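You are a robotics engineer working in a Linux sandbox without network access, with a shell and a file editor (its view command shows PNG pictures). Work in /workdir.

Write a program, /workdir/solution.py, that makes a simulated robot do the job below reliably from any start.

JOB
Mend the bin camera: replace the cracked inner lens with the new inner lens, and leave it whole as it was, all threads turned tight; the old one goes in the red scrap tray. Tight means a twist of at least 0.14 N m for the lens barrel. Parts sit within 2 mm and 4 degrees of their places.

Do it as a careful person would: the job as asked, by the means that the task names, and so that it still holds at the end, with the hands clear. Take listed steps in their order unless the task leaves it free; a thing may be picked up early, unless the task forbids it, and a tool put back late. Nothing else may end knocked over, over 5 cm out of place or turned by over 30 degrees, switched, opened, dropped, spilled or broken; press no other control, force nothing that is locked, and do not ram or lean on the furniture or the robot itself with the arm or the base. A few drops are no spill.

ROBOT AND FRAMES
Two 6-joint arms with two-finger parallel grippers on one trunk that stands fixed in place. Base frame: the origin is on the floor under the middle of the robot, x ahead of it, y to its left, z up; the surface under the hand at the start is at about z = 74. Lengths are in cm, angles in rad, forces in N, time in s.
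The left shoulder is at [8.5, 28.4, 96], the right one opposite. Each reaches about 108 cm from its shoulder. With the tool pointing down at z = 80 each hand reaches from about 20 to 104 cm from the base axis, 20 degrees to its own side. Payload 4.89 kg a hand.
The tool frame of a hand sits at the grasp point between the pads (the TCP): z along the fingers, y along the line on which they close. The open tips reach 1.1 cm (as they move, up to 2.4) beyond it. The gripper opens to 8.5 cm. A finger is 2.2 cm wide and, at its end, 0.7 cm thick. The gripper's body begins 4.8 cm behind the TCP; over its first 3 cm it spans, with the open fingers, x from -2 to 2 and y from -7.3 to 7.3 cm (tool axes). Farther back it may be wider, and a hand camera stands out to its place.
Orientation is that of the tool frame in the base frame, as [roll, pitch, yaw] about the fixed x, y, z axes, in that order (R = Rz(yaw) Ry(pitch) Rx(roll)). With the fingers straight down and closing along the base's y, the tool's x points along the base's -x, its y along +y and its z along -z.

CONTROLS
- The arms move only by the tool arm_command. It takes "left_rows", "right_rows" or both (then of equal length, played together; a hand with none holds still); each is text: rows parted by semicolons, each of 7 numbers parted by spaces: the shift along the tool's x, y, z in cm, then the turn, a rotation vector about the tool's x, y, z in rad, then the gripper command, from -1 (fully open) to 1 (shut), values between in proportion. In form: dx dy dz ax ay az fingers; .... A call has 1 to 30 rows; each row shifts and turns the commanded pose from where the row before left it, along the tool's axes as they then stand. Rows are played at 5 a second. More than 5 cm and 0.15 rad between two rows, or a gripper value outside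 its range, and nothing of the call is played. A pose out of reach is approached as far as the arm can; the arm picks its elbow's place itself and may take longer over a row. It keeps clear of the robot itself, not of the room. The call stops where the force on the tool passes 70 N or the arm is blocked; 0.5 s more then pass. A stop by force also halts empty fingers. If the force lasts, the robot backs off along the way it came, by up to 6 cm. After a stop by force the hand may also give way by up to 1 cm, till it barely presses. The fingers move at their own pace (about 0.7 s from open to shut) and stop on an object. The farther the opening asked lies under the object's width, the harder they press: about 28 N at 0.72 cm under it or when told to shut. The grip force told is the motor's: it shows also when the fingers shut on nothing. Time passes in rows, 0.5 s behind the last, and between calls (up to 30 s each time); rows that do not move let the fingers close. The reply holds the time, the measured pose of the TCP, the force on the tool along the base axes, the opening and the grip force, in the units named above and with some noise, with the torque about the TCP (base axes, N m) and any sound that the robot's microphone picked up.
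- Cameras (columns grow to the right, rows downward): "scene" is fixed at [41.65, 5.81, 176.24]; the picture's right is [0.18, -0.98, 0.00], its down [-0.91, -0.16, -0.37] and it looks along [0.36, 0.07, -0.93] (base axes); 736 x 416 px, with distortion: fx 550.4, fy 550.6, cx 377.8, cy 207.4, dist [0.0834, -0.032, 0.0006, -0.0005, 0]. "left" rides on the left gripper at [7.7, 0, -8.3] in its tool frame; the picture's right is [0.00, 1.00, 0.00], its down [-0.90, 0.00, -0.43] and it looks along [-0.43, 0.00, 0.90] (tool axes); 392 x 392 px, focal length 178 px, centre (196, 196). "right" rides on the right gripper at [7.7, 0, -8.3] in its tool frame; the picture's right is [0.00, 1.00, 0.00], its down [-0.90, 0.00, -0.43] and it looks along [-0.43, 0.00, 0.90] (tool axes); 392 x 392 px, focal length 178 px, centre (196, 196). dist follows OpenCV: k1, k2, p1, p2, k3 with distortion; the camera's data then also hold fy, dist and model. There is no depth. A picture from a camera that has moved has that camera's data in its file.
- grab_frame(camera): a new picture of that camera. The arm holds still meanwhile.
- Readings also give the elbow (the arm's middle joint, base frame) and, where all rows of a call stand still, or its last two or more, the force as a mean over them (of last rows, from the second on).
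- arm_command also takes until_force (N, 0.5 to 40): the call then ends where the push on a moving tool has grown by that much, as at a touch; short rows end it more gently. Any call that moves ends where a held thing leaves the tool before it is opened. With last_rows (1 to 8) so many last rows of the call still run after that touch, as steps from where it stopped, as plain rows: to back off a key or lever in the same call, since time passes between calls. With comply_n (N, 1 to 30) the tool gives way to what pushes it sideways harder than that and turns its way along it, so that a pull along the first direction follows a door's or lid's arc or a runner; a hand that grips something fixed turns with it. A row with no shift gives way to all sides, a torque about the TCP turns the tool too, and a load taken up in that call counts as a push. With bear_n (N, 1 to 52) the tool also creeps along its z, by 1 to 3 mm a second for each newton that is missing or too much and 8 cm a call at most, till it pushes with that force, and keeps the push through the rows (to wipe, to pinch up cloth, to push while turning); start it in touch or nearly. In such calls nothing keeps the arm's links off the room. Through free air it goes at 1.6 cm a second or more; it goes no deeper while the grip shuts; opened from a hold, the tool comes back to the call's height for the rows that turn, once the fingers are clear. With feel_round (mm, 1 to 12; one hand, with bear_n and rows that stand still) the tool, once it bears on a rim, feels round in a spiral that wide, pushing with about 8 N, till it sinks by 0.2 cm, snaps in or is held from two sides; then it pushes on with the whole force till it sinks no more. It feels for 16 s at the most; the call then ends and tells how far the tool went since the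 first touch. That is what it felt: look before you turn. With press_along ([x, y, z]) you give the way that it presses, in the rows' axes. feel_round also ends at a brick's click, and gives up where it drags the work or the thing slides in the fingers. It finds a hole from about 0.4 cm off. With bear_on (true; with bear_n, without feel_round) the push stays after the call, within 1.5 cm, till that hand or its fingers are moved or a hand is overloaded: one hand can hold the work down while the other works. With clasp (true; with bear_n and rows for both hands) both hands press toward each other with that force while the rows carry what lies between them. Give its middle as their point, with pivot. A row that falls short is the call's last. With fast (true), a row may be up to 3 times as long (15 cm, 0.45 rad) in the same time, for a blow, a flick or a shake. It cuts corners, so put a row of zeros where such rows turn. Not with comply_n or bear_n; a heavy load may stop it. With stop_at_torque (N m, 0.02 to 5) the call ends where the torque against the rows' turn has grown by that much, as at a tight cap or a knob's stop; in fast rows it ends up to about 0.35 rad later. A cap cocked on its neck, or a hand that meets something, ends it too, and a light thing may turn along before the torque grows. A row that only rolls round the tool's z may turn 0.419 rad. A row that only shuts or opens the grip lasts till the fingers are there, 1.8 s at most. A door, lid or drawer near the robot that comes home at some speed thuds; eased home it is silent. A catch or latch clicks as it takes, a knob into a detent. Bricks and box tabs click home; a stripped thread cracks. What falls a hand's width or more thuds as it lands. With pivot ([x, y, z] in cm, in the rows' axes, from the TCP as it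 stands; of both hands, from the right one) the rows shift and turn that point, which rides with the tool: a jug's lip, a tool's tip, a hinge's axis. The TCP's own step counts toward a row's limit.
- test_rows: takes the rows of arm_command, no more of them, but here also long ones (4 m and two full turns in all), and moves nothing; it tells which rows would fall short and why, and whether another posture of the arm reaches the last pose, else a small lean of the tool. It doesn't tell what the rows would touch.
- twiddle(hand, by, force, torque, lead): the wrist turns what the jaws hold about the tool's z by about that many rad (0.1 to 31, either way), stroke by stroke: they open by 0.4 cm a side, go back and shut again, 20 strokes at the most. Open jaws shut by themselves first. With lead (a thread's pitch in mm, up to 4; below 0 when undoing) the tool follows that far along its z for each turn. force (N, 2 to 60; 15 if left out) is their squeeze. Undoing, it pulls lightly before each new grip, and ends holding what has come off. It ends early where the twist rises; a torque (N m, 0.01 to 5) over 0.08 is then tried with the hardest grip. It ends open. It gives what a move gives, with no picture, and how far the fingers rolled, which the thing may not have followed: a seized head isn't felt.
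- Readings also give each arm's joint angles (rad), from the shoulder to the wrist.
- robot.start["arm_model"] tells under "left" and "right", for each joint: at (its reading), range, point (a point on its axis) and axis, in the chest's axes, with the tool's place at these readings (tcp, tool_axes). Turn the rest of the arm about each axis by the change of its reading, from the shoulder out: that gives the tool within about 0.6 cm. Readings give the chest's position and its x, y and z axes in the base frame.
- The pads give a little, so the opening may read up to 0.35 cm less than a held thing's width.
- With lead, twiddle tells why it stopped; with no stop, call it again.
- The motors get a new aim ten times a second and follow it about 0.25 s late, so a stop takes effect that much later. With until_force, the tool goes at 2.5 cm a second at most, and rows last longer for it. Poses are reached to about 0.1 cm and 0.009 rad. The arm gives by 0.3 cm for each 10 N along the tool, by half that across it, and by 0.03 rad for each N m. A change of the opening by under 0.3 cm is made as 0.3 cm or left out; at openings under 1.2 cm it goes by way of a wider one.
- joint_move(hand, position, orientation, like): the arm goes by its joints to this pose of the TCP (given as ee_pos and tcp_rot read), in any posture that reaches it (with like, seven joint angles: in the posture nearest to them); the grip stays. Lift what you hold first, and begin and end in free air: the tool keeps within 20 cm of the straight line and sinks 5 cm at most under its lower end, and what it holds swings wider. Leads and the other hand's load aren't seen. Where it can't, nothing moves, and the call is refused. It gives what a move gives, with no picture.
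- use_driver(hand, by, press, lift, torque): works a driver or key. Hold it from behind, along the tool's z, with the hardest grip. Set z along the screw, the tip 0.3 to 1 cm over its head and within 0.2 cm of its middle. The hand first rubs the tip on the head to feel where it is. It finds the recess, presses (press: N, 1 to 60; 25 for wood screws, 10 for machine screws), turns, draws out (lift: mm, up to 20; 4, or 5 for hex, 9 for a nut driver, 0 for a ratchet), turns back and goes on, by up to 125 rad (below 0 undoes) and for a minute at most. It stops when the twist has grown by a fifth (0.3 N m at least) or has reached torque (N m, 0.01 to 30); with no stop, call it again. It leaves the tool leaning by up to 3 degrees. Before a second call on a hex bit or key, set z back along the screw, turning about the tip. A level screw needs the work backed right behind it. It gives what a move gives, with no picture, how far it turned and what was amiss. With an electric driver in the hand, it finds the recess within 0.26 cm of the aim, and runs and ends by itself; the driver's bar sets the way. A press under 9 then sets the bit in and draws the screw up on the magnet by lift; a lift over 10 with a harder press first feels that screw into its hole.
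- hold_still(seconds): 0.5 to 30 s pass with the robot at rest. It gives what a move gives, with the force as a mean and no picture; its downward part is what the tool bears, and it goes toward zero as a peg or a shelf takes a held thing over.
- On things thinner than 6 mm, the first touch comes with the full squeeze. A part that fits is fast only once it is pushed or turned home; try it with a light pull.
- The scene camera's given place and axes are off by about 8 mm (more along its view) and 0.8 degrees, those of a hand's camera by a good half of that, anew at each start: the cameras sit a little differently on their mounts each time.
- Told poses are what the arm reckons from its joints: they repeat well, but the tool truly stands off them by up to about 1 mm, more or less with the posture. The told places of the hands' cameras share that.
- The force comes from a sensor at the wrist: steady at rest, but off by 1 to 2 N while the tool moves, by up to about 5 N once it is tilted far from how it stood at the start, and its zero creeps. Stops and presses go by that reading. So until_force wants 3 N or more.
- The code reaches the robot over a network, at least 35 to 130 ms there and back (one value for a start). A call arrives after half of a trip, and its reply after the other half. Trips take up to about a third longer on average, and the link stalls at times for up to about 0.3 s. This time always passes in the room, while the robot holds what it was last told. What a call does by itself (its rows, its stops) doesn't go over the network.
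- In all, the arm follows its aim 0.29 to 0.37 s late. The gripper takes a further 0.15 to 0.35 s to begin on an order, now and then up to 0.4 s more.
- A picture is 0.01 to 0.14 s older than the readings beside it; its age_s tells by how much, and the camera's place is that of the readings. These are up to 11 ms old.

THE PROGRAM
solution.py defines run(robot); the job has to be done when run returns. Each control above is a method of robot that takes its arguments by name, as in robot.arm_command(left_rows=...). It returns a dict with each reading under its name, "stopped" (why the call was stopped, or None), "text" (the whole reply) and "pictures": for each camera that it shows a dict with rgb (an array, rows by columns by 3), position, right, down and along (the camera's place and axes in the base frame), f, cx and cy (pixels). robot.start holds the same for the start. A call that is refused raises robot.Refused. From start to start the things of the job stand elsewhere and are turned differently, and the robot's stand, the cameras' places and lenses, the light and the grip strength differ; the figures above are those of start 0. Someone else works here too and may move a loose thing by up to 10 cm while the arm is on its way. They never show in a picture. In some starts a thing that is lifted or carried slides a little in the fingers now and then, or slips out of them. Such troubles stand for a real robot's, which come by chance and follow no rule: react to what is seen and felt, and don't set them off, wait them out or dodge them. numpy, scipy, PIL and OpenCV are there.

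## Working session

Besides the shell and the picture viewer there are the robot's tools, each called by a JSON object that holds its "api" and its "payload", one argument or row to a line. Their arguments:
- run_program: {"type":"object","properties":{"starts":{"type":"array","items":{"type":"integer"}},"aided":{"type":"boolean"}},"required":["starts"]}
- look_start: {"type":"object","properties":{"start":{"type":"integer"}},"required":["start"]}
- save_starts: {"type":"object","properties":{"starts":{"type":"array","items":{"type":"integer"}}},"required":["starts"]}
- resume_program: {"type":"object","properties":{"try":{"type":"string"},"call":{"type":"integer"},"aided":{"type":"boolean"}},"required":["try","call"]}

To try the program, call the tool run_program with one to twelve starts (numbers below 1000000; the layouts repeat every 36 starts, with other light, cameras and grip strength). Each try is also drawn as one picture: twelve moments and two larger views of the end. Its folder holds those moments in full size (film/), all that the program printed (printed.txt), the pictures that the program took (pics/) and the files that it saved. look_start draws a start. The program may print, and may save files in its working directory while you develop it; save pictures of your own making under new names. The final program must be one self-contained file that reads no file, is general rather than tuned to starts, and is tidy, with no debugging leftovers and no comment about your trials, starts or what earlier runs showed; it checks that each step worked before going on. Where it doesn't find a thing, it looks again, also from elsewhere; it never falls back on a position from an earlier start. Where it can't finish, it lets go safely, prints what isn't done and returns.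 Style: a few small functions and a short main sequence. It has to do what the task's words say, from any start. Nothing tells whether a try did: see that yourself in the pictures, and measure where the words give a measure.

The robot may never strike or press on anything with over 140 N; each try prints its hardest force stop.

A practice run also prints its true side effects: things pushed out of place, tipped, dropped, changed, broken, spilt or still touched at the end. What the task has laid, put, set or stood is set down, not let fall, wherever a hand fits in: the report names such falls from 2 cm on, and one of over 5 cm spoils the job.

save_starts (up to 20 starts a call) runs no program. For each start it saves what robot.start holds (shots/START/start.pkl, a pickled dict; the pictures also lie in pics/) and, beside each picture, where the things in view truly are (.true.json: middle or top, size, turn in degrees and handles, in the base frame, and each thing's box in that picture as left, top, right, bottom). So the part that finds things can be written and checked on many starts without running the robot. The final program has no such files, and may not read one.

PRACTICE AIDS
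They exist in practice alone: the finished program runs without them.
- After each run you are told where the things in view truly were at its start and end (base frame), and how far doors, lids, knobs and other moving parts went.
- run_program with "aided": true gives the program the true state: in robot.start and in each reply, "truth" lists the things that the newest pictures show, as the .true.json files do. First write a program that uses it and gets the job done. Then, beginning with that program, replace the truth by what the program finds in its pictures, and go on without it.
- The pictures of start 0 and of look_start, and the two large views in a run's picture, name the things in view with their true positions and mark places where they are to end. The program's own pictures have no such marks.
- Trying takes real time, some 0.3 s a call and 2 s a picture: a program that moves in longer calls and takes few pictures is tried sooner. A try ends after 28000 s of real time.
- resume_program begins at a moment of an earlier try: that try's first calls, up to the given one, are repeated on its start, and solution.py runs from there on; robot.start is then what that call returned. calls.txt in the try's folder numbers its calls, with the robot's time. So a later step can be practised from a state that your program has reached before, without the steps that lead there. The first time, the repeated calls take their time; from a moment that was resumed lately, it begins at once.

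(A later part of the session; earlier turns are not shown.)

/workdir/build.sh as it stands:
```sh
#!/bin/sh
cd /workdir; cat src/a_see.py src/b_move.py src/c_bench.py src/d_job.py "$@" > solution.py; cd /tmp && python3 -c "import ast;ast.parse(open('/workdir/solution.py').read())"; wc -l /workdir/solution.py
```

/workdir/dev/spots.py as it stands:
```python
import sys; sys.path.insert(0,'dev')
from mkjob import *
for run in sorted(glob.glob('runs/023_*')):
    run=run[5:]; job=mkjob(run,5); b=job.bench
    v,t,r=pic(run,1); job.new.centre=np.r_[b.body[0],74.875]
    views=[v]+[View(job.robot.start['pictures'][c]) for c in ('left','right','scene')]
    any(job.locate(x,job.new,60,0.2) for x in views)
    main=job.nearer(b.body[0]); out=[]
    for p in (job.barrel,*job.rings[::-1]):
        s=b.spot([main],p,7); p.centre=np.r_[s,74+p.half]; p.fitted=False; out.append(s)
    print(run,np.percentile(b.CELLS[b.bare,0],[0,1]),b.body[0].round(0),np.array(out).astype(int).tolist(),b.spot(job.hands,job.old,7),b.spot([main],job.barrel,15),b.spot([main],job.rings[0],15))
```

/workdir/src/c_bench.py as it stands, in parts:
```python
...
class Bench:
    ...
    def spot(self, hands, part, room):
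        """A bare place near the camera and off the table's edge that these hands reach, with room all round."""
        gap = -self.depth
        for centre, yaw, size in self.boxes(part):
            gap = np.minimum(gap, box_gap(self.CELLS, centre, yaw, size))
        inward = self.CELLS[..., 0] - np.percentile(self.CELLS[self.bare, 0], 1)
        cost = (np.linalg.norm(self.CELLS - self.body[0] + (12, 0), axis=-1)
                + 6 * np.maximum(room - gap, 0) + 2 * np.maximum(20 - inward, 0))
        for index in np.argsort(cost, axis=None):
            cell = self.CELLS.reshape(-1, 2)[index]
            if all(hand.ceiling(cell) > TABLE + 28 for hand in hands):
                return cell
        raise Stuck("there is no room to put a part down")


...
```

```bash
cd /workdir && sed -i 's/2 \* np.maximum(20 - inward, 0)/2 * np.maximum(24 - inward, 0)/' src/c_bench.py && python3 dev/spots.py && ./build.sh dev/harness.py
```

```text
023_start1008 [39. 39.] [78. 15.] [[66, 15], [66, 5], [66, 25], [71, -3]] [62. -4.] [60. 41.] [ 59. -11.]
023_start1009 [34. 35.] [72. 11.] [[60, 11], [60, 1], [60, 21], [65, -7]] [74. -7.] [67. 37.] [67. 37.]
023_start1010 [44. 45.] [82. 15.] [[70, 15], [70, 5], [70, 25], [75, -3]] [66. -4.] [77. 41.] [77. 41.]
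023_start1011 [32. 34.] [73. 10.] [[61, 9], [61, -1], [59, 27], [68, -8]] [ 59. -10.] [74. 36.] [74. 36.]
023_start1012 [38. 40.] [78. -0.] [[66, 0], [66, -10], [65, 10], [71, -18]] [63. 19.] [ 59. -31.] [ 59. -26.]
023_start1013 [33. 35.] [73. 15.] [[61, 15], [61, 25], [61, 5], [66, 33]] [66. -3.] [59. 49.] [61. 42.]
023_start1014 [28. 45.] [82. 10.] [[70, 10], [70, 0], [70, 20], [75, -8]] [66. -9.] [77. 36.] [77. 36.]
023_start1015 [39. 39.] [77. -5.] [[65, -5], [65, 5], [65, -15], [70, 13]] [ 62. -24.] [ 59. -32.] [64. 22.]
023_start1016 [38. 39.] [78.  0.] [[66, -3], [66, -13], [67, 15], [76, 18]] [ 64. -22.] [65. 32.] [66. 32.]
023_start1017 [49. 50.] [88.  5.] [[76, 5], [75, 15], [76, -5], [76, 24]] [ 72. -14.] [74. 42.] [74. 42.]
023_start1018 [38. 40.] [78. 15.] [[66, 15], [64, 25], [66, 5], [73, -2]] [64. -4.] [64. 48.] [64. 48.]
023_start1019 [48. 49.] [88.  5.] [[76, 2], [76, -8], [73, 20], [82, 23]] [68.  9.] [73. 38.] [80. 36.]
1128 /workdir/solution.py
```

{"api": "run_program", "payload": {
  "starts": [1020,1021,1022,1023,1024,1025,1026,1027,1028,1029,1030,1031],
  "aided": true
}}

```text
start 1020: the program ran to its end; ended at 795 s after 425 calls; force stops 0; side effects: none; picture: runs/024_start1020/film.png
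truly, at the start (base frame, cm): inner lens middle [72.5, 12.8, 74.9], turned 30.0 degrees; light filter middle [82.5, 5.0, 84.1], turned -90.0 degrees; lens barrel middle [82.5, 5.0, 82.0], turned -90.0 degrees; red scrap tray top [85.5, -30.0, 74.4], turned 90.0 degrees; scrap tray middle [85.5, -30.0, 75.5], turned -90.0 degrees
truly, at the end (base frame, cm): light filter middle [82.5, 5.0, 84.1], turned 98.0 degrees; lens barrel middle [82.5, 5.0, 82.0], turned 123.0 degrees; cracked inner lens middle [85.4, -30.1, 75.3], turned -112.0 degrees; red scrap tray top [85.5, -30.0, 74.4], turned 90.0 degrees
The new lens is fitted, the barrel is tight and the cracked lens is in the tray.

start 1021: the program ran to its end; ended at 624 s after 338 calls; force stops 0; side effects: none; picture: runs/024_start1021/film.png
truly, at the start (base frame, cm): inner lens middle [65.0, 31.7, 74.9], turned -148.0 degrees; light filter middle [72.5, 5.0, 84.1], turned -90.0 degrees; lens barrel middle [72.5, 5.0, 82.0], turned -90.0 degrees; red scrap tray top [75.5, -30.0, 74.4], turned 90.0 degrees
truly, at the end (base frame, cm): light filter middle [72.5, 5.0, 84.1], turned -135.0 degrees; lens barrel middle [72.5, 5.0, 82.0], turned 128.0 degrees; cracked inner lens middle [75.3, -30.0, 75.3], turned -117.0 degrees; red scrap tray top [75.5, -30.0, 74.4], turned 90.0 degrees
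The new lens is fitted, the barrel is tight and the cracked lens is in the tray.

start 1022: the program ran to its end; ended at 582 s after 316 calls; force stops 0; side effects: none; picture: runs/024_start1022/film.png
truly, at the start (base frame, cm): inner lens middle [78.8, 27.1, 74.9], turned -55.0 degrees; light filter middle [82.5, 10.0, 84.1], turned -90.0 degrees; lens barrel middle [82.5, 10.0, 82.0], turned -90.0 degrees; red scrap tray top [85.5, -25.0, 74.4], turned 90.0 degrees
truly, at the end (base frame, cm): light filter middle [82.5, 10.1, 84.1], turned -96.0 degrees; lens barrel middle [82.5, 10.0, 82.0], turned 123.0 degrees; cracked inner lens middle [85.4, -25.1, 75.3], turned -124.0 degrees; red scrap tray top [85.5, -25.0, 74.4], turned 90.0 degrees
The new lens is fitted, the barrel is tight and the cracked lens is in the tray.

start 1023: the program ran to its end; ended at 572 s after 293 calls; force stops 0; side effects: none; picture: runs/024_start1023/film.png
truly, at the start (base frame, cm): inner lens middle [63.6, 29.3, 74.9], turned -3.0 degrees; light filter middle [72.5, 5.0, 84.1], turned -90.0 degrees; lens barrel middle [72.5, 5.0, 82.0], turned -90.0 degrees; red scrap tray top [75.5, -30.0, 74.4], turned 90.0 degrees; scrap tray middle [75.5, -30.0, 75.5], turned -90.0 degrees; leaflet middle [99.3, 18.2, 87.3], turned -84.0 degrees
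truly, at the end (base frame, cm): light filter middle [72.5, 5.0, 84.1], turned -124.0 degrees; lens barrel middle [72.5, 5.0, 82.0], turned 129.0 degrees; cracked inner lens middle [75.2, -30.0, 75.3], turned -116.0 degrees; red scrap tray top [75.5, -30.0, 74.4], turned 90.0 degrees
The new lens is fitted, the barrel is tight and the cracked lens is in the tray.

start 1024: the program ran to its end; ended at 1159 s after 571 calls; force stops 0; side effects: none; picture: runs/024_start1024/film.png
truly, at the start (base frame, cm): inner lens middle [84.5, 23.5, 74.9], turned 180.0 degrees; light filter middle [87.5, 5.0, 84.1], turned -90.0 degrees; lens barrel middle [87.5, 5.0, 82.0], turned -90.0 degrees; red scrap tray top [90.5, -30.0, 74.4], turned 90.0 degrees
truly, at the end (base frame, cm): light filter middle [87.5, 5.0, 84.1], turned -78.0 degrees; lens barrel middle [87.5, 5.0, 82.0], turned 119.0 degrees; cracked inner lens middle [90.5, -30.0, 75.3], turned -127.0 degrees; red scrap tray top [90.5, -30.0, 74.4], turned 90.0 degrees
The new lens is fitted, the barrel is tight and the cracked lens is in the tray.

start 1025: the program ran to its end; ended at 1561 s after 902 calls; force stops 0; side effects: none; picture: runs/024_start1025/film.png
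truly, at the start (base frame, cm): inner lens middle [74.8, 26.1, 74.9], turned 151.0 degrees; light filter middle [72.5, 10.0, 84.1], turned -90.0 degrees; lens barrel middle [72.5, 10.0, 82.0], turned -90.0 degrees; red scrap tray top [75.5, -25.0, 74.4], turned 90.0 degrees; scrap tray middle [75.5, -25.0, 75.5], turned -90.0 degrees
truly, at the end (base frame, cm): inner lens middle [72.5, 10.0, 80.7], turned -139.0 degrees; iris ring middle [61.3, 37.7, 74.9], turned 124.0 degrees; outer lens middle [61.0, 19.9, 74.9], turned -155.0 degrees; light filter middle [60.0, 0.0, 74.9], turned 172.0 degrees; lens barrel middle [60.9, 10.0, 77.4], turned -21.0 degrees; cracked inner lens middle [75.5, -25.0, 75.3], turned -114.0 degrees; red scrap tray top [75.5, -25.0, 74.4], turned 90.0 degrees; leaflet middle [95.9, 8.4, 87.3], turned -85.0 degrees; masking tape middle [102.5, 55.0, 75.2], turned -90.0 degrees
ve
    stop = self.play(path[first:first + 30], **options)
  File "solution.py", line 299, in play
    self.reply = self.robot.arm_command(**{f"{self.side}_rows": text}, **options)
                 ~~~~~~~~~~~~~~~~~~~~~~^^^^^^^^^^^^^^^^^^^^^^^^^^^^^^^^^^^^^^^^^^
  File "solution.py", line 1071, in arm_command
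    rep = s.r.arm_command(**k); s._t(rep); s.state = rep
                                ~~~~^^^^^
  File "solution.py", line 1066, in _t
    if _S["calls"] > _BUDGET: raise RuntimeError("dev budget")
                              ^^^^^^^^^^^^^^^^^^^^^^^^^^^^^^^^
RuntimeError: dev budget

start 1026: the program ran to its end; ended at 569 s after 312 calls; force stops 0; side effects: none; picture: runs/024_start1026/film.png
truly, at the start (base frame, cm): inner lens middle [88.7, 8.3, 74.9], turned -46.0 degrees; light filter middle [77.5, -5.0, 84.1], turned -90.0 degrees; lens barrel middle [77.5, -5.0, 82.0], turned -90.0 degrees; red scrap tray top [80.5, -40.0, 74.4], turned 90.0 degrees; scrap tray middle [80.5, -40.0, 75.5], turned -90.0 degrees
truly, at the end (base frame, cm): inner lens middle [77.5, -5.0, 80.2], turned -75.0 degrees; outer lens middle [77.5, -4.9, 82.8], turned -55.0 degrees; light filter middle [77.5, -5.0, 84.1], turned -100.0 degrees; lens barrel middle [77.5, -5.0, 82.0], turned 125.0 degrees; cracked inner lens middle [80.3, -40.0, 75.3], turned -116.0 degrees; red scrap tray top [80.5, -40.0, 74.4], turned 90.0 degrees
The new lens is fitted, the barrel is tight and the cracked lens is in the tray.

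start 1027: the program ran to its end; ended at 637 s after 333 calls; force stops 0; side effects: none; picture: runs/024_start1027/film.png
truly, at the start (base frame, cm): inner lens middle [83.8, 7.3, 74.9], turned -68.0 degrees; light filter middle [77.5, 5.0, 84.1], turned -90.0 degrees; lens barrel middle [77.5, 5.0, 82.0], turned -90.0 degrees; red scrap tray top [80.5, -30.0, 74.4], turned 90.0 degrees; scrap tray middle [80.5, -30.0, 75.5], turned -90.0 degrees
truly, at the end (base frame, cm): light filter middle [77.5, 5.0, 84.1], turned -96.0 degrees; lens barrel middle [77.5, 5.0, 82.0], turned 129.0 degrees; cracked inner lens middle [80.3, -30.0, 75.3], turned -115.0 degrees; red scrap tray top [80.5, -30.0, 74.4], turned 90.0 degrees
The new lens is fitted, the barrel is tight and the cracked lens is in the tray.

start 1028: the program ran to its end; ended at 526 s after 298 calls; force stops 0; side effects: none; picture: runs/024_start1028/film.png
truly, at the start (base frame, cm): inner lens middle [59.6, 6.5, 74.9], turned 149.0 degrees; light filter middle [72.5, 10.0, 84.1], turned -90.0 degrees; lens barrel middle [72.5, 10.0, 82.0], turned -90.0 degrees; red scrap tray top [75.5, -25.0, 74.4], turned 90.0 degrees; scrap tray middle [75.5, -25.0, 75.5], turned -90.0 degrees; leaflet middle [95.7, 20.0, 87.3], turned -78.0 degrees
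truly, at the end (base frame, cm): light filter middle [72.5, 10.0, 84.1], turned -90.0 degrees; lens barrel middle [72.5, 10.0, 82.0], turned 126.0 degrees; cracked inner lens middle [75.4, -25.0, 75.3], turned -114.0 degrees; red scrap tray top [75.5, -25.0, 74.4], turned 90.0 degrees
The new lens is fitted, the barrel is tight and the cracked lens is in the tray.

start 1029: the program ran to its end; ended at 567 s after 296 calls; force stops 0; side effects: none; picture: runs/024_start1029/film.png
truly, at the start (base frame, cm): inner lens middle [58.7, 14.7, 74.9], turned -156.0 degrees; light filter middle [72.5, 5.0, 84.1], turned -90.0 degrees; lens barrel middle [72.5, 5.0, 82.0], turned -90.0 degrees; red scrap tray top [75.5, -30.0, 74.4], turned 90.0 degrees; scrap tray middle [75.5, -30.0, 75.5], turned -90.0 degrees
truly, at the end (base frame, cm): light filter middle [72.5, 5.0, 84.1], turned -79.0 degrees; lens barrel middle [72.5, 5.0, 82.0], turned 127.0 degrees; cracked inner lens middle [75.4, -30.0, 75.3], turned -116.0 degrees; red scrap tray top [75.5, -30.0, 74.4], turned 90.0 degrees
The new lens is fitted, the barrel is tight and the cracked lens is in the tray.

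start 1030: the program ran to its end; ended at 558 s after 301 calls; force stops 0; side effects: none; picture: runs/024_start1030/film.png
truly, at the start (base frame, cm): inner lens middle [71.8, 14.5, 74.9], turned 76.0 degrees; light filter middle [82.5, 5.0, 84.1], turned -90.0 degrees; lens barrel middle [82.5, 5.0, 82.0], turned -90.0 degrees; red scrap tray top [85.5, -30.0, 74.4], turned 90.0 degrees
truly, at the end (base frame, cm): light filter middle [82.5, 5.0, 84.1], turned -79.0 degrees; lens barrel middle [82.5, 5.0, 82.0], turned 124.0 degrees; cracked inner lens middle [85.3, -29.9, 75.3], turned -113.0 degrees; red scrap tray top [85.5, -30.0, 74.4], turned 90.0 degrees
The new lens is fitted, the barrel is tight and the cracked lens is in the tray.

start 1031: the program ran to its end; ended at 559 s after 295 calls; force stops 0; side effects: none; picture: runs/024_start1031/film.png
truly, at the start (base frame, cm): inner lens middle [79.1, 15.8, 74.9], turned -89.0 degrees; light filter middle [72.5, 0.0, 84.1], turned -90.0 degrees; lens barrel middle [72.5, 0.0, 82.0], turned -90.0 degrees; red scrap tray top [75.5, -35.0, 74.4], turned 90.0 degrees; scrap tray middle [75.5, -35.0, 75.5], turned -90.0 degrees
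truly, at the end (base frame, cm): light filter middle [72.5, 0.0, 84.1], turned -124.0 degrees; lens barrel middle [72.5, 0.0, 82.0], turned 128.0 degrees; cracked inner lens middle [75.4, -35.0, 75.3], turned -117.0 degrees; red scrap tray top [75.5, -35.0, 74.4], turned 90.0 degrees; scrap tray middle [75.5, -35.0, 75.5], turned -90.0 degrees
The new lens is fitted, the barrel is tight and the cracked lens is in the tray.
```

```bash
cd /workdir && ls && wc -l src/*.py && cat src/a_see.py src/b_move.py
```

```text
build.sh
dev
lg.sh
ms.sh
ms2.sh
pics
runs
shots
solution.py
src
src_v1
src_v2
start0
  215 src/a_see.py
  135 src/b_move.py
  172 src/c_bench.py
  527 src/d_job.py
 1049 total
"""Mend the bin camera: take off the barrel and the rings under it, scrap the cracked
inner lens, build the stack up again on the new one and screw the barrel tight.

Lengths are in cm, angles in rad. A part's axis runs from its foot to its top.
"""
import cv2
import numpy as np
from scipy import ndimage
from scipy.optimize import least_squares
from scipy.spatial.transform import Rotation

UP = np.array([0.0, 0.0, 1.0])
TABLE = 74.0
TABLE_COLOUR = np.array([0.7, 1.0, 1.0], np.float32)

# Round shapes, as circles: (radius, height over the part's middle).
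RING = np.array([(1.8, 0.875), (1.8, -0.425), (1.4, -0.875)])
BARREL = np.array([(2.3, 3.35), (2.3, -3.35)])
MOUTH = np.array([(1.44, 3.4)])
THROAT = np.array([(1.5, 3.4), (1.5, 3.05)])  # the mouth with its depth, through which the filter shows

# The bin camera and the tray, as boxes: half length, half width, height of the top.
PLATE, HOUSING, SOCKET = (10.5, 4.5, TABLE + 0.5), (8.0, 3.0, TABLE + 4.55), (1.9, 1.9, TABLE + 5.8)
TRAY, TRAY_FLOOR = (6.5, 5.0, TABLE + 3.0), TABLE + 0.4
BARREL_HOME, LENS_HOME = TABLE + 8.0, TABLE + 6.2  # the heights of their middles when fitted
RING_PITCH, THREAD_PITCH = 1.3, 0.1
TIGHT = 0.22  # N m
GOOD_FIT = 1.0  # pixels between an outline and the edges seen

GRASP = 2.05  # the TCP over the middle of an upright part
STROKE = 4.8  # the turn of the wrist in one go
LOW_TILT, HIGH_TILT = -0.61, 0.96  # as far as the hand can lean just over the table
SIDEWAYS = (1.2, -1.2, 1.5, -1.5, 0.9, -0.9)  # turns of the wrist at which a lean keeps the arm off the table

# How strongly a pixel shows each colour, and the levels at which to cut out patches.
COLOURS = {
    "red": (lambda r, g, b: np.minimum(r - g, r - 2 * g + b), [0.15]),
    "yellow": (lambda r, g, b: np.minimum(r, g) - b, [0.22]),
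    "green": (lambda r, g, b: g - np.maximum(r, b), [0.15]),
    "blue": (lambda r, g, b: b - np.maximum(r, g), [0.15]),
    "black": (lambda r, g, b: np.minimum(0.6 - (2 * g - r), 0.2) - 3 * np.maximum(np.maximum(r, b) - g - 0.1, 0), [0.1]),
    "hollow": (lambda r, g, b: 0.3 - (r + g + b) / 3, np.arange(0.5, 1.7, 0.1)),
}


class Mishap(Exception):
    """A step did not work out; it may be tried again after a new look."""


class Stuck(Exception):
    """The job cannot be finished."""


# ---------------------------------------------------------------- seeing

class View:
    """A picture, evened out to the table's colour, with its camera."""

    def __init__(self, picture, mount=np.zeros(6)):
        self.camera, self.mount = picture, mount
        rgb = cv2.GaussianBlur(picture["rgb"].astype(np.float32), (0, 0), 0.8)
        r, g, b = rgb.transpose(2, 0, 1)
        teal = (g > 1.15 * r) & (b > 1.05 * r) & (g > 40)
        tint = np.median(rgb[teal], axis=0) if teal.sum() > 500 else 150 * TABLE_COLOUR
        self.rgb = (rgb / tint * TABLE_COLOUR).astype(np.float32)
        self.bright = self.rgb.max(axis=2)
        r, g, b = self.rgb.transpose(2, 0, 1) / (self.rgb[..., 1] + 1e-3)
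        self.table = (r > 0.5) & (r < 0.9) & (abs(b - 1) < 0.11) & (self.bright > 0.35)
        self.paper = (r > 0.92) & (r < 1.25) & (abs(b - 1) < 0.25) & (self.bright > 0.55)

    def frame(self, shift=0.0):
        """The camera's place and axes, set right by the error of its mount."""
        mount = self.mount + shift
        axes = np.array([self.camera[name] for name in ("right", "down", "along")])
        turn = cv2.Rodrigues(mount[3:])[0]
        return self.camera["position"] + mount[:3] @ axes, turn @ axes

    def lens(self):
        cam = self.camera
        focal = np.array([cam["f"], cam.get("fy", cam["f"])])
        return focal, np.array([cam["cx"], cam["cy"]]) - 0.5, cam.get("dist", np.zeros(5))[:2]

    def project(self, points, shift=0.0):
        (eye, axes), (focal, middle, (k1, k2)) = self.frame(shift), self.lens()
        local = (points - eye) @ axes.T
        flat = local[..., :2] / np.maximum(local[..., 2:], 0.1)
        square = np.minimum((flat ** 2).sum(axis=-1, keepdims=True), 1.0)
        return flat * (1 + k1 * square + k2 * square ** 2) * focal + middle

    def at_height(self, pixels, height):
        """The points at that height which these pixels show."""
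        (eye, axes), (focal, middle, (k1, k2)) = self.frame(), self.lens()
        flat = (pixels - middle) / focal
        square = (flat ** 2).sum(axis=-1, keepdims=True)
        rays = flat / (1 + k1 * square + k2 * square ** 2) @ axes[:2] + axes[2]
        return eye + rays * (height - eye[2]) / np.minimum(rays[..., 2:], -0.05)

    def sample(self, image, pixels, outside=0.0):
        spots = np.moveaxis(pixels[..., ::-1], -1, 0)
        return ndimage.map_coordinates(image.astype(np.float32), spots, order=1, cval=outside)

    def strength(self, colour):
        return COLOURS[colour][0](*self.rgb.transpose(2, 0, 1))

    def patches(self, colour, height, hidden=()):
        """(place, size, hull) of each whole patch of a colour, taken to lie at that height."""
        share = self.strength(colour) / (self.bright + 0.15)
        for points in hidden:
            cv2.fillConvexPoly(share, cv2.convexHull(self.project(points).round().astype(np.int32)), 0)
        if colour == "black":  # bridge the bright band round the barrel
            share = ndimage.grey_closing(share, 7)
        (eye, axes), corner = self.frame(), np.subtract(share.shape[::-1], 1)
        for level in COLOURS[colour][1]:
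            mask = ndimage.binary_opening(share > level, np.ones((2, 2))).astype(np.uint8)
            for contour in cv2.findContours(mask, cv2.RETR_LIST, cv2.CHAIN_APPROX_SIMPLE)[0]:
                if cv2.contourArea(contour, oriented=True) < -12 and ((contour > 0) & (contour < corner)).all():
                    middle, sides, _ = cv2.minAreaRect(contour)
                    place = self.at_height(np.array(middle), height)
                    size = (max(sides) + 1) * ((place - eye) @ axes[2]) / self.camera["f"]
                    yield place, size, cv2.convexHull(contour)[:, 0].astype(float)

    def around(self, mask, hull):
        """The share of a patch's surroundings that lies in the mask."""
        points, normals = round_hull(hull)
        return self.sample(mask, points + 4 * normals).mean()

    def edges(self, colour, hull):
        """Points along a patch's hull where its colour really ends, to a part of a pixel."""
        points, normals = round_hull(hull)
        steps = np.arange(-3.0, 4.1, 0.25)
        rays = points[:, None] + steps[:, None] * normals[:, None]
        profile = self.sample(self.strength(colour), rays, np.nan)
        drop = np.nan_to_num(profile[:, :-4] - profile[:, 4:])
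        peak = drop.max(axis=1)
        weight = np.maximum(drop - 0.6 * peak[:, None], 0) + 1e-9
        points = points + normals * (weight @ steps[2:-2] / weight.sum(axis=1))[:, None]
        return points[peak > 0.25 * np.percentile(peak, 75)]


def round_hull(hull, count=64):
    """Evenly spaced points round a convex outline, with their outward normals."""
    loop = np.vstack([hull, hull[:1]])
    length = np.r_[0, np.cumsum(np.linalg.norm(np.diff(loop, axis=0), axis=1))]
    marks = np.linspace(0, length[-1], count, endpoint=False)
    points = np.column_stack([np.interp(marks, length, loop[:, i]) for i in (0, 1)])
    along = np.roll(points, -2, axis=0) - np.roll(points, 2, axis=0)
    return points, along[:, ::-1] * (1, -1) / (np.linalg.norm(along, axis=1, keepdims=True) + 1e-9)


def across(axis):
    """Two directions at right angles to an axis and to each other."""
    first = np.cross(axis, (0.6, 0.0, 0.8) if abs(axis[2]) < 0.3 else (1.0, 0.0, 0.0))
    first /= np.linalg.norm(first)
    return np.array([first, np.cross(axis, first)])


def solid(shape, centre, axis):
    """Points on the circles of a round shape."""
    angles = np.linspace(0, 2 * np.pi, 48, endpoint=False)
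    circle = np.column_stack([np.cos(angles), np.sin(angles)]) @ across(axis)
    return np.vstack([centre + radius * circle + height * axis for radius, height in shape])


def beyond(points, cloud):
    """How far each point lies outside the convex outline of a cloud of points."""
    corners = cloud[cv2.convexHull(cloud.astype(np.float32), returnPoints=False)[:, 0]]
    normals = (np.roll(corners, -1, axis=0) - corners)[:, ::-1] * (1, -1)
    normals /= np.linalg.norm(normals, axis=1, keepdims=True) + 1e-12
    return (points @ normals.T - (corners * normals).sum(axis=1)).max(axis=1)


def gaps(shape, edges, outline, upper):
    """How far edges lie off a shape's outline. A ring's shaded wall may show its colour or not."""
    if shape is THROAT:
        return np.max([beyond(edges, circle) for circle in np.split(outline, 2)], axis=0)
    whole = beyond(edges, outline)
    return np.clip(0, whole, beyond(edges, outline[upper])) if shape is RING else whole


def fit(sightings, shape, centre, axis, rise=0.0, lean=0.0, mount=0.0):
    """Lay a shape's outline on the edges seen in some views.

    Its place on the level is free; rise, lean and mount tell how unsure its height, its
    axis and the camera's mount are. Gives the miss in pixels, centre, axis and mount error.
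    """
    slack = np.r_[5.0, 5.0, rise, lean, lean, mount * np.repeat([0.4, 0.01], 3)]
    free, upper = np.flatnonzero(slack), solid(shape, np.zeros(3), axis)[:, 2] > 0

    def unpack(values):
        change = np.zeros(11)
        change[free] = values * slack[free]
        leaned = axis + change[3:5] @ across(axis)
        return centre + change[:3], leaned / np.linalg.norm(leaned), change[5:]

    def misses(values):
        place, leaned, shift = unpack(values)
        points = solid(shape, place, leaned)
        return np.concatenate([gaps(shape, edges, view.project(points, shift), upper) for view, edges in sightings])

    best = least_squares(lambda values: np.r_[misses(values), values], np.zeros(len(free)),
                         loss="soft_l1", f_scale=0.5, x_scale="jac", max_nfev=40).x
    return (np.minimum(abs(misses(best)), 3.0).mean(), *unpack(best))


def barrel_axis(sightings, centre, axis):
    """The axis, turned round if need be: the barrel's foot has the wider mouth and a bright band."""
    def shade(points):
        return np.array([view.sample(view.bright, view.project(points)) for view, _ in sightings])

    if abs(axis[2]) > 0.8:
        axis = axis * np.sign(axis[2])
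        hole, rim = (np.median(shade(solid([(radius, BARREL[0, 1])], centre, axis))) for radius in (1.0, 1.7))
        return axis if rim > hole + 0.12 else -axis
    ridge, band = centre + BARREL[0, 0] * UP, np.outer(np.linspace(2.0, 3.0, 11), axis)
    return axis if shade(ridge - band).max(axis=1).sum() > shade(ridge + band).max(axis=1).sum() else -axis


# ---------------------------------------------------------------- moving

def attitude(yaw, tilt=0.0):
    """The tool's axes: fingers down, turned by yaw, the camera's side raised by tilt."""
    return Rotation.from_euler("ZY", [yaw, np.pi + tilt]).as_matrix()


def wrap(angle):
    return (angle + np.pi) % (2 * np.pi) - np.pi


class Hand:
    """One arm. Its pose is told as x, y, z, yaw, tilt."""

    def __init__(self, robot, side):
        self.robot, self.side, self.reply = robot, side, robot.start
        self.root = np.array(robot.start["arm_model"][side]["point"][0][:2])
        self.opening, self.mount, self.length = 8.5, np.zeros(6), 81.4
        self.eye = self.rot.T @ (robot.start["pictures"][side]["position"] - self.pos)
        self.at = self.measured(0.0)
        self.aim = self.pos, self.rot

    def read(self, name):
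        return np.array(self.reply[f"{self.side}_{name}"], float)

    @property
    def pos(self):
        return self.read("ee_pos")

    @property
    def rot(self):
        return Rotation.from_euler("xyz", self.read("tcp_rot")).as_matrix()

    @property
    def calibrated(self):
        return self.mount.any()

    def measured(self, near_yaw):
        rot = self.rot
        yaw = near_yaw + wrap(np.arctan2(-rot[0, 1], rot[1, 1]) - near_yaw)
        return np.r_[self.pos, yaw, np.arctan2(rot[2, 0], -rot[2, 2])]

    def bearing(self, place):
        """The yaw at which the wrist is in the middle of its range over this place."""
        return np.arctan2(*(place[:2] - self.root)[::-1])

    def ceiling(self, place, yaw=0.0, tilt=0.0):
        """How high the tool gets over this place; 0 if it is out of reach."""
        along = attitude(yaw, tilt)[:, 2]
        wrist = place[:2] - 24.2 * along[:2] - self.root
        lean = np.arctan2(along[:2] @ wrist / np.linalg.norm(wrist), -along[2])
        span = np.sqrt(max(wrist @ wrist - 13.4 ** 2, 0)) - 10 * np.cos(lean)
        if not 20 < span < self.length:
            return 0.0
        return 96 + np.sqrt(self.length ** 2 - span ** 2) + 10 * np.sin(lean) + 24.2 * along[2]

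    def reaches(self, place):
        return self.ceiling(place) > TABLE + 13

    def nearest(self, place):
        """This place, or the nearest one at its height that the downward tool reaches."""
        inward = np.r_[self.root - place[:2], 0.0] / 200
        return next((place + n * inward for n in range(120) if self.ceiling(place + n * inward) > place[2]), place)

    def look(self):
        """A picture, with the camera's place reckoned from the tool's so that both share one error."""
        picture = self.robot.grab_frame(camera=self.side)["pictures"][self.side]
        return View({**picture, "position": self.pos + self.rot @ self.eye}, self.mount)

    def abandon(self, reason):
        """Give up a move, and go on from where the arm really is."""
        self.at, self.aim = self.measured(self.bearing(self.pos)), (self.pos, self.rot)
        raise Mishap(reason)

    def play(self, path, **options):
        rows = []
        for pose in path:
            (pos, rot), self.aim = self.aim, (pose[:3], attitude(*pose[3:]))
            turn = Rotation.from_matrix(rot.T @ self.aim[1]).as_rotvec()
            rows.append([*rot.T @ (pose[:3] - pos), *turn, 1 - self.opening / 4.25])
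        text = ";".join(" ".join(f"{value:.6f}" for value in row) for row in rows)
        self.reply = self.robot.arm_command(**{f"{self.side}_rows": text}, **options)
        if "out of reach" in self.reply["text"]:
            self.length -= 0.5
            self.abandon(f"the {self.side} arm fell short of a pose")
        return self.reply["stopped"]

    def move(self, pos=None, z=None, yaw=None, tilt=None, step=3.0, turn=0.12, rest=0, **options):
        """Go straight to a pose; what is left out stays. Gives the reason for a stop."""
        start, goal = self.at, self.at.copy()
        for index, value in ((slice(3), pos), (2, z), (3, yaw), (4, tilt)):
            if value is not None:
                goal[index] = value
        change = goal - start
        count = int(max(np.linalg.norm(change[:3]) / step, np.linalg.norm(change[3:]) / turn)) + 1
        path = list(np.linspace(start, goal, count + 1)) + [goal] * rest
        for first in range(0, len(path), 30):
            stop = self.play(path[first:first + 30], **options)
            if stop:
                weighted = change * (1, 1, 1, 100, 100)
                done = (self.measured(start[3] + change[3] / 2) - start) @ weighted
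                self.at = start + change * np.clip(done / (change @ weighted + 1e-9), 0, 1)
                self.aim = self.at[:3], attitude(*self.at[3:])
                return stop
        self.at = goal
        return None

    def fly(self, **goal):
        """A move through free air, after which the commanded pose is checked against the arm's."""
        stop = self.move(**goal)
        pos, rot = self.aim
        shift, turn = self.pos - pos, Rotation.from_matrix(rot.T @ self.rot).as_rotvec()
        if stop or np.linalg.norm(shift) > 1.5 or np.linalg.norm(turn) > 0.1:
            self.abandon(stop or f"the {self.side} arm is not where it was sent")
        gain = 1.0 if np.linalg.norm(shift) > 0.3 else 0.6
        self.aim = pos + gain * shift, rot @ Rotation.from_rotvec(0.4 * turn).as_matrix()

    def grip(self, opening):
        """Open or shut the fingers; gives the width that they stop at."""
        self.opening = opening
        self.play([self.at, self.at])
        return float(self.read("grip_width"))

    def hull(self):
        """Points that bound the hand and its camera's line of sight, in the tool's axes."""
        half = max(self.opening, 4.6) / 2
        corners = [(x, y, z) for z, xs, ys in (
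            (2.3, (-1.1, 1.1), (half, half + 0.8)), (0.0, (-1.4, 1.4), (half + 2.2,)),
            (-1.5, (-2, 2), (half + 4.0,)), (-4.8, (-3, 0, 3), (2, 4, 7.3)),
            (-3.0, (4.5,), (0.5,)), (-6.0, (-5.5, 4.5), (0, 2.5)), (-6.5, (7, 8.6, 10.2), (1.5,)),
            (-12.0, (-5, 0, 5), (0, 4.5)), (-18.0, (-5, 5), (0, 4.5)), (-24.0, (-7, 7), (0, 7)),
        ) for x in xs for y in ys]
        return np.vstack([corners, np.multiply(corners, (1, -1, 1))])
```

```bash
cd /workdir && cat src/c_bench.py
```

```text
# ---------------------------------------------------------------- the bench

class Part:
    """A round loose part, and where it was last seen."""

    def __init__(self, name, colour, shape=RING):
        self.name, self.colour, self.shape = name, colour, shape
        self.radius, self.half = shape[0]
        self.slide = 1.2 + 0.7 * self.half  # the room to leave under it, as it may slide in the fingers
        self.centre, self.axis = None, UP
        self.known = True  # whether the way it lies is known
        self.fitted = False  # whether it is in its place on the camera
        self.hold = None  # its centre and axis in the tool's axes, while it is held

    @property
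    def upright(self):
        """Whether it is known to stand flat on its foot; a part perched on another never is."""
        return self.known and np.array_equal(self.axis, UP)

    @property
    def looks(self):
        """The colour and shape to look for; a standing barrel is best told by its mouth."""
        if self.shape is BARREL and self.upright:
            return ("red", THROAT) if self.fitted else ("hollow", MOUTH)
        return self.colour, self.shape

    @property
    def top(self):
        return self.centre[2] + self.drop(-self.axis)

    def drop(self, axis):
        """How far it reaches below its centre with its axis lying so."""
        return -solid(self.shape, np.zeros(3), axis)[:, 2].min()


def box_gap(points, centre, yaw, half):
    """How far points on the level lie outside a box."""
    turn = np.array([[np.cos(yaw), -np.sin(yaw)], [np.sin(yaw), np.cos(yaw)]])
    return np.linalg.norm(np.maximum(abs((points - centre[:2]) @ turn) - half[:2], 0), axis=-1)


def box_points(centre, yaw, half, height, count=9):
    """Points round the edge of a box at that height."""
    side = np.linspace(-1, 1, count)
    unit = np.array([p for s in side for p in ((s, -1), (s, 1), (-1, s), (1, s))]) * half[:2]
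    turn = np.array([[np.cos(yaw), np.sin(yaw)], [-np.sin(yaw), np.cos(yaw)]])
    return np.column_stack([centre[:2] + unit @ turn, np.full(len(unit), height)])


class Bench:
    """What stands where: the camera, the tray, the parts, and where the table is bare."""

    CELLS = np.moveaxis(np.mgrid[25:130, -80:81], 0, -1).astype(float)

    def __init__(self, parts):
        self.parts = parts
        self.body = self.tray = None  # each a centre and a yaw
        self.bare = np.zeros(self.CELLS.shape[:2], bool)
        self.depth = None

    def note(self, view):
        """Add the bare table in a view to the map, and work out how deep the rest is."""
        spots = np.dstack([self.CELLS, np.full(self.bare.shape, TABLE)])
        seen = view.sample(view.table, view.project(spots)) > 0.99
        distance = np.linalg.norm(view.frame()[0] - spots[seen].mean(axis=0)) if seen.any() else 0
        self.bare |= ndimage.minimum_filter(seen, 1 + 2 * int(distance / 45))
        clear = self.bare.copy()
        for centre, yaw, size in self.boxes():
            clear |= box_gap(self.CELLS, centre, yaw, size) < (3 if size[0] > 5 else 0.7)
        labels = ndimage.label(~clear)[0]
        clear |= np.bincount(labels.ravel())[labels] < 28
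        self.depth = ndimage.distance_transform_edt(~clear) - ndimage.distance_transform_edt(clear)

    def boxes(self, without=None):
        found = [(*self.body, size) for size in (PLATE, HOUSING, SOCKET) if self.body]
        if self.tray:
            found.append((*self.tray, (*TRAY[:2], TRAY_FLOOR)))
            found += [(post, 0, (0.5, 0.5, TRAY[2])) for post in box_points(*self.tray, TRAY, TRAY[2])]
        for part in self.parts:
            if part is not without and part.centre is not None and part.hold is None:
                reach = part.radius if part.upright else np.hypot(part.radius, part.half)
                found.append((part.centre, 0, (reach, reach, part.top)))
        return found

    def unknown(self, points):
        """How deep points lie in the ground that was never seen bare."""
        cells = np.moveaxis(points - self.CELLS[0, 0], -1, 0)
        return ndimage.map_coordinates(self.depth, cells, order=1, cval=10.0)

    def height(self, points, margin, without=None):
        """The height of what stands at these points or within the margin of them."""
        top = TABLE + np.clip(3 * (self.unknown(points) + margin), 0, 27)
        for centre, yaw, size in self.boxes(without):
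            top = np.where(box_gap(points, centre, yaw, size) < margin, np.maximum(top, size[2]), top)
        return top

    def support(self, place):
        """The height of the flat top under a place."""
        tops = [size[2] for size in (PLATE, HOUSING) if box_gap(place[:2], *self.body, size) == 0]
        if self.tray and box_gap(place[:2], *self.tray, TRAY) == 0:
            tops.append(TRAY_FLOOR)
        return max(tops, default=TABLE)

    def on_camera(self, part, within):
        """Whether a part is so near the socket's axis, and higher than the housing."""
        return np.linalg.norm(part.centre[:2] - self.body[0]) < within and part.top > HOUSING[2]

    def lie(self, part, sightings, unsure):
        """How a part lies, by its outlines; lying flat is likeliest. Gives what fit gives."""
        tries = []
        for guess in (UP, -UP, *(np.array([np.cos(a), np.sin(a), 0]) for a in np.arange(6) * np.pi / 3)):
            free = miss, centre, axis, _ = fit(sightings, part.shape, part.centre, guess, 3.0, 0.4, unsure)
            floor = self.support(centre)
            tries.append((miss + 0.25 + 0.3 * min(abs(centre[2] - part.drop(axis) - floor), 0.6), free))
            if guess[2]:
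                flat = fit(sightings, part.shape, np.r_[centre[:2], floor + part.half], guess, mount=unsure)
                tries.append((flat[0], flat))
        miss, centre, axis, mount = min(tries, key=lambda entry: entry[0] - 0.03 * entry[1][2][2])[1]
        return miss, centre, barrel_axis(sightings, centre, axis) if part.shape is BARREL else axis, mount

    def headroom(self, hull, place, yaw, tilt=0.0, margin=1.5, without=None):
        """The least height of the tool over this place at which the hull clears everything."""
        points = hull @ attitude(yaw, tilt).T
        return np.max(self.height(place[:2] + points[:, :2], margin, without) - points[:, 2])

    def squeeze(self, hull, place, yaw, tilt=0.0, without=None):
        """How badly the hull fits in at this pose; 0 if there is room all round."""
        return sum(weight * np.clip(self.headroom(hull, place, yaw, tilt, margin, without) - place[2], 0, 3)
                   for margin, weight in ((0.1, 9), (0.8, 3), (2.0, 1), (3.5, 0.3)))

    def spot(self, hands, part, room):
        """A bare place near the camera and off the table's edge that these hands reach, with room all round."""
        gap = -self.depth
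        for centre, yaw, size in self.boxes(part):
            gap = np.minimum(gap, box_gap(self.CELLS, centre, yaw, size))
        inward = self.CELLS[..., 0] - np.percentile(self.CELLS[self.bare, 0], 1)
        cost = (np.linalg.norm(self.CELLS - self.body[0] + (12, 0), axis=-1)
                + 6 * np.maximum(room - gap, 0) + 2 * np.maximum(24 - inward, 0))
        for index in np.argsort(cost, axis=None):
            cell = self.CELLS.reshape(-1, 2)[index]
            if all(hand.ceiling(cell) > TABLE + 28 for hand in hands):
                return cell
        raise Stuck("there is no room to put a part down")


def find_body(views):
    """The bin camera's centre and yaw: a red mouth over a dark box on the bare table."""
    best, found = 1.2, None
    for view in views:
        dark = ~view.table & (view.bright < 0.8)
        for place, size, hull in view.patches("red", BARREL_HOME + MOUTH[0, 1]):
            for yaw in np.arange(0, np.pi, 0.04) if 1.5 < size < 4.2 else ():
                top = [box_points(place, yaw, (6.5, 1.5), HOUSING[2]), box_points(place, yaw, (9.7, 3.7), PLATE[2])]
                rim = [box_points(place, yaw, np.add(PLATE, gap), TABLE) for gap in (1.0, 2.5)]
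                score = (view.sample(dark, view.project(np.vstack(top))).mean()
                         + view.sample(view.table, view.project(np.vstack(rim))).mean())
                if score > best:
                    best, found = score, (place[:2], yaw)
    return found


def find_tray(view):
    """The red tray's centre and yaw, if it is seen whole."""
    for _, size, hull in view.patches("red", TRAY[2]):
        if 10 < size < 20:
            rim = view.at_height(hull, TRAY[2])[:, :2].astype(np.float32)
            centre, sides, turn = cv2.minAreaRect(rim)
            if 11 < max(sides) < 17 and 8.5 < min(sides) < 14:
                return np.array(centre), np.radians(turn + 90 * (sides[1] > sides[0]))
    return None
```

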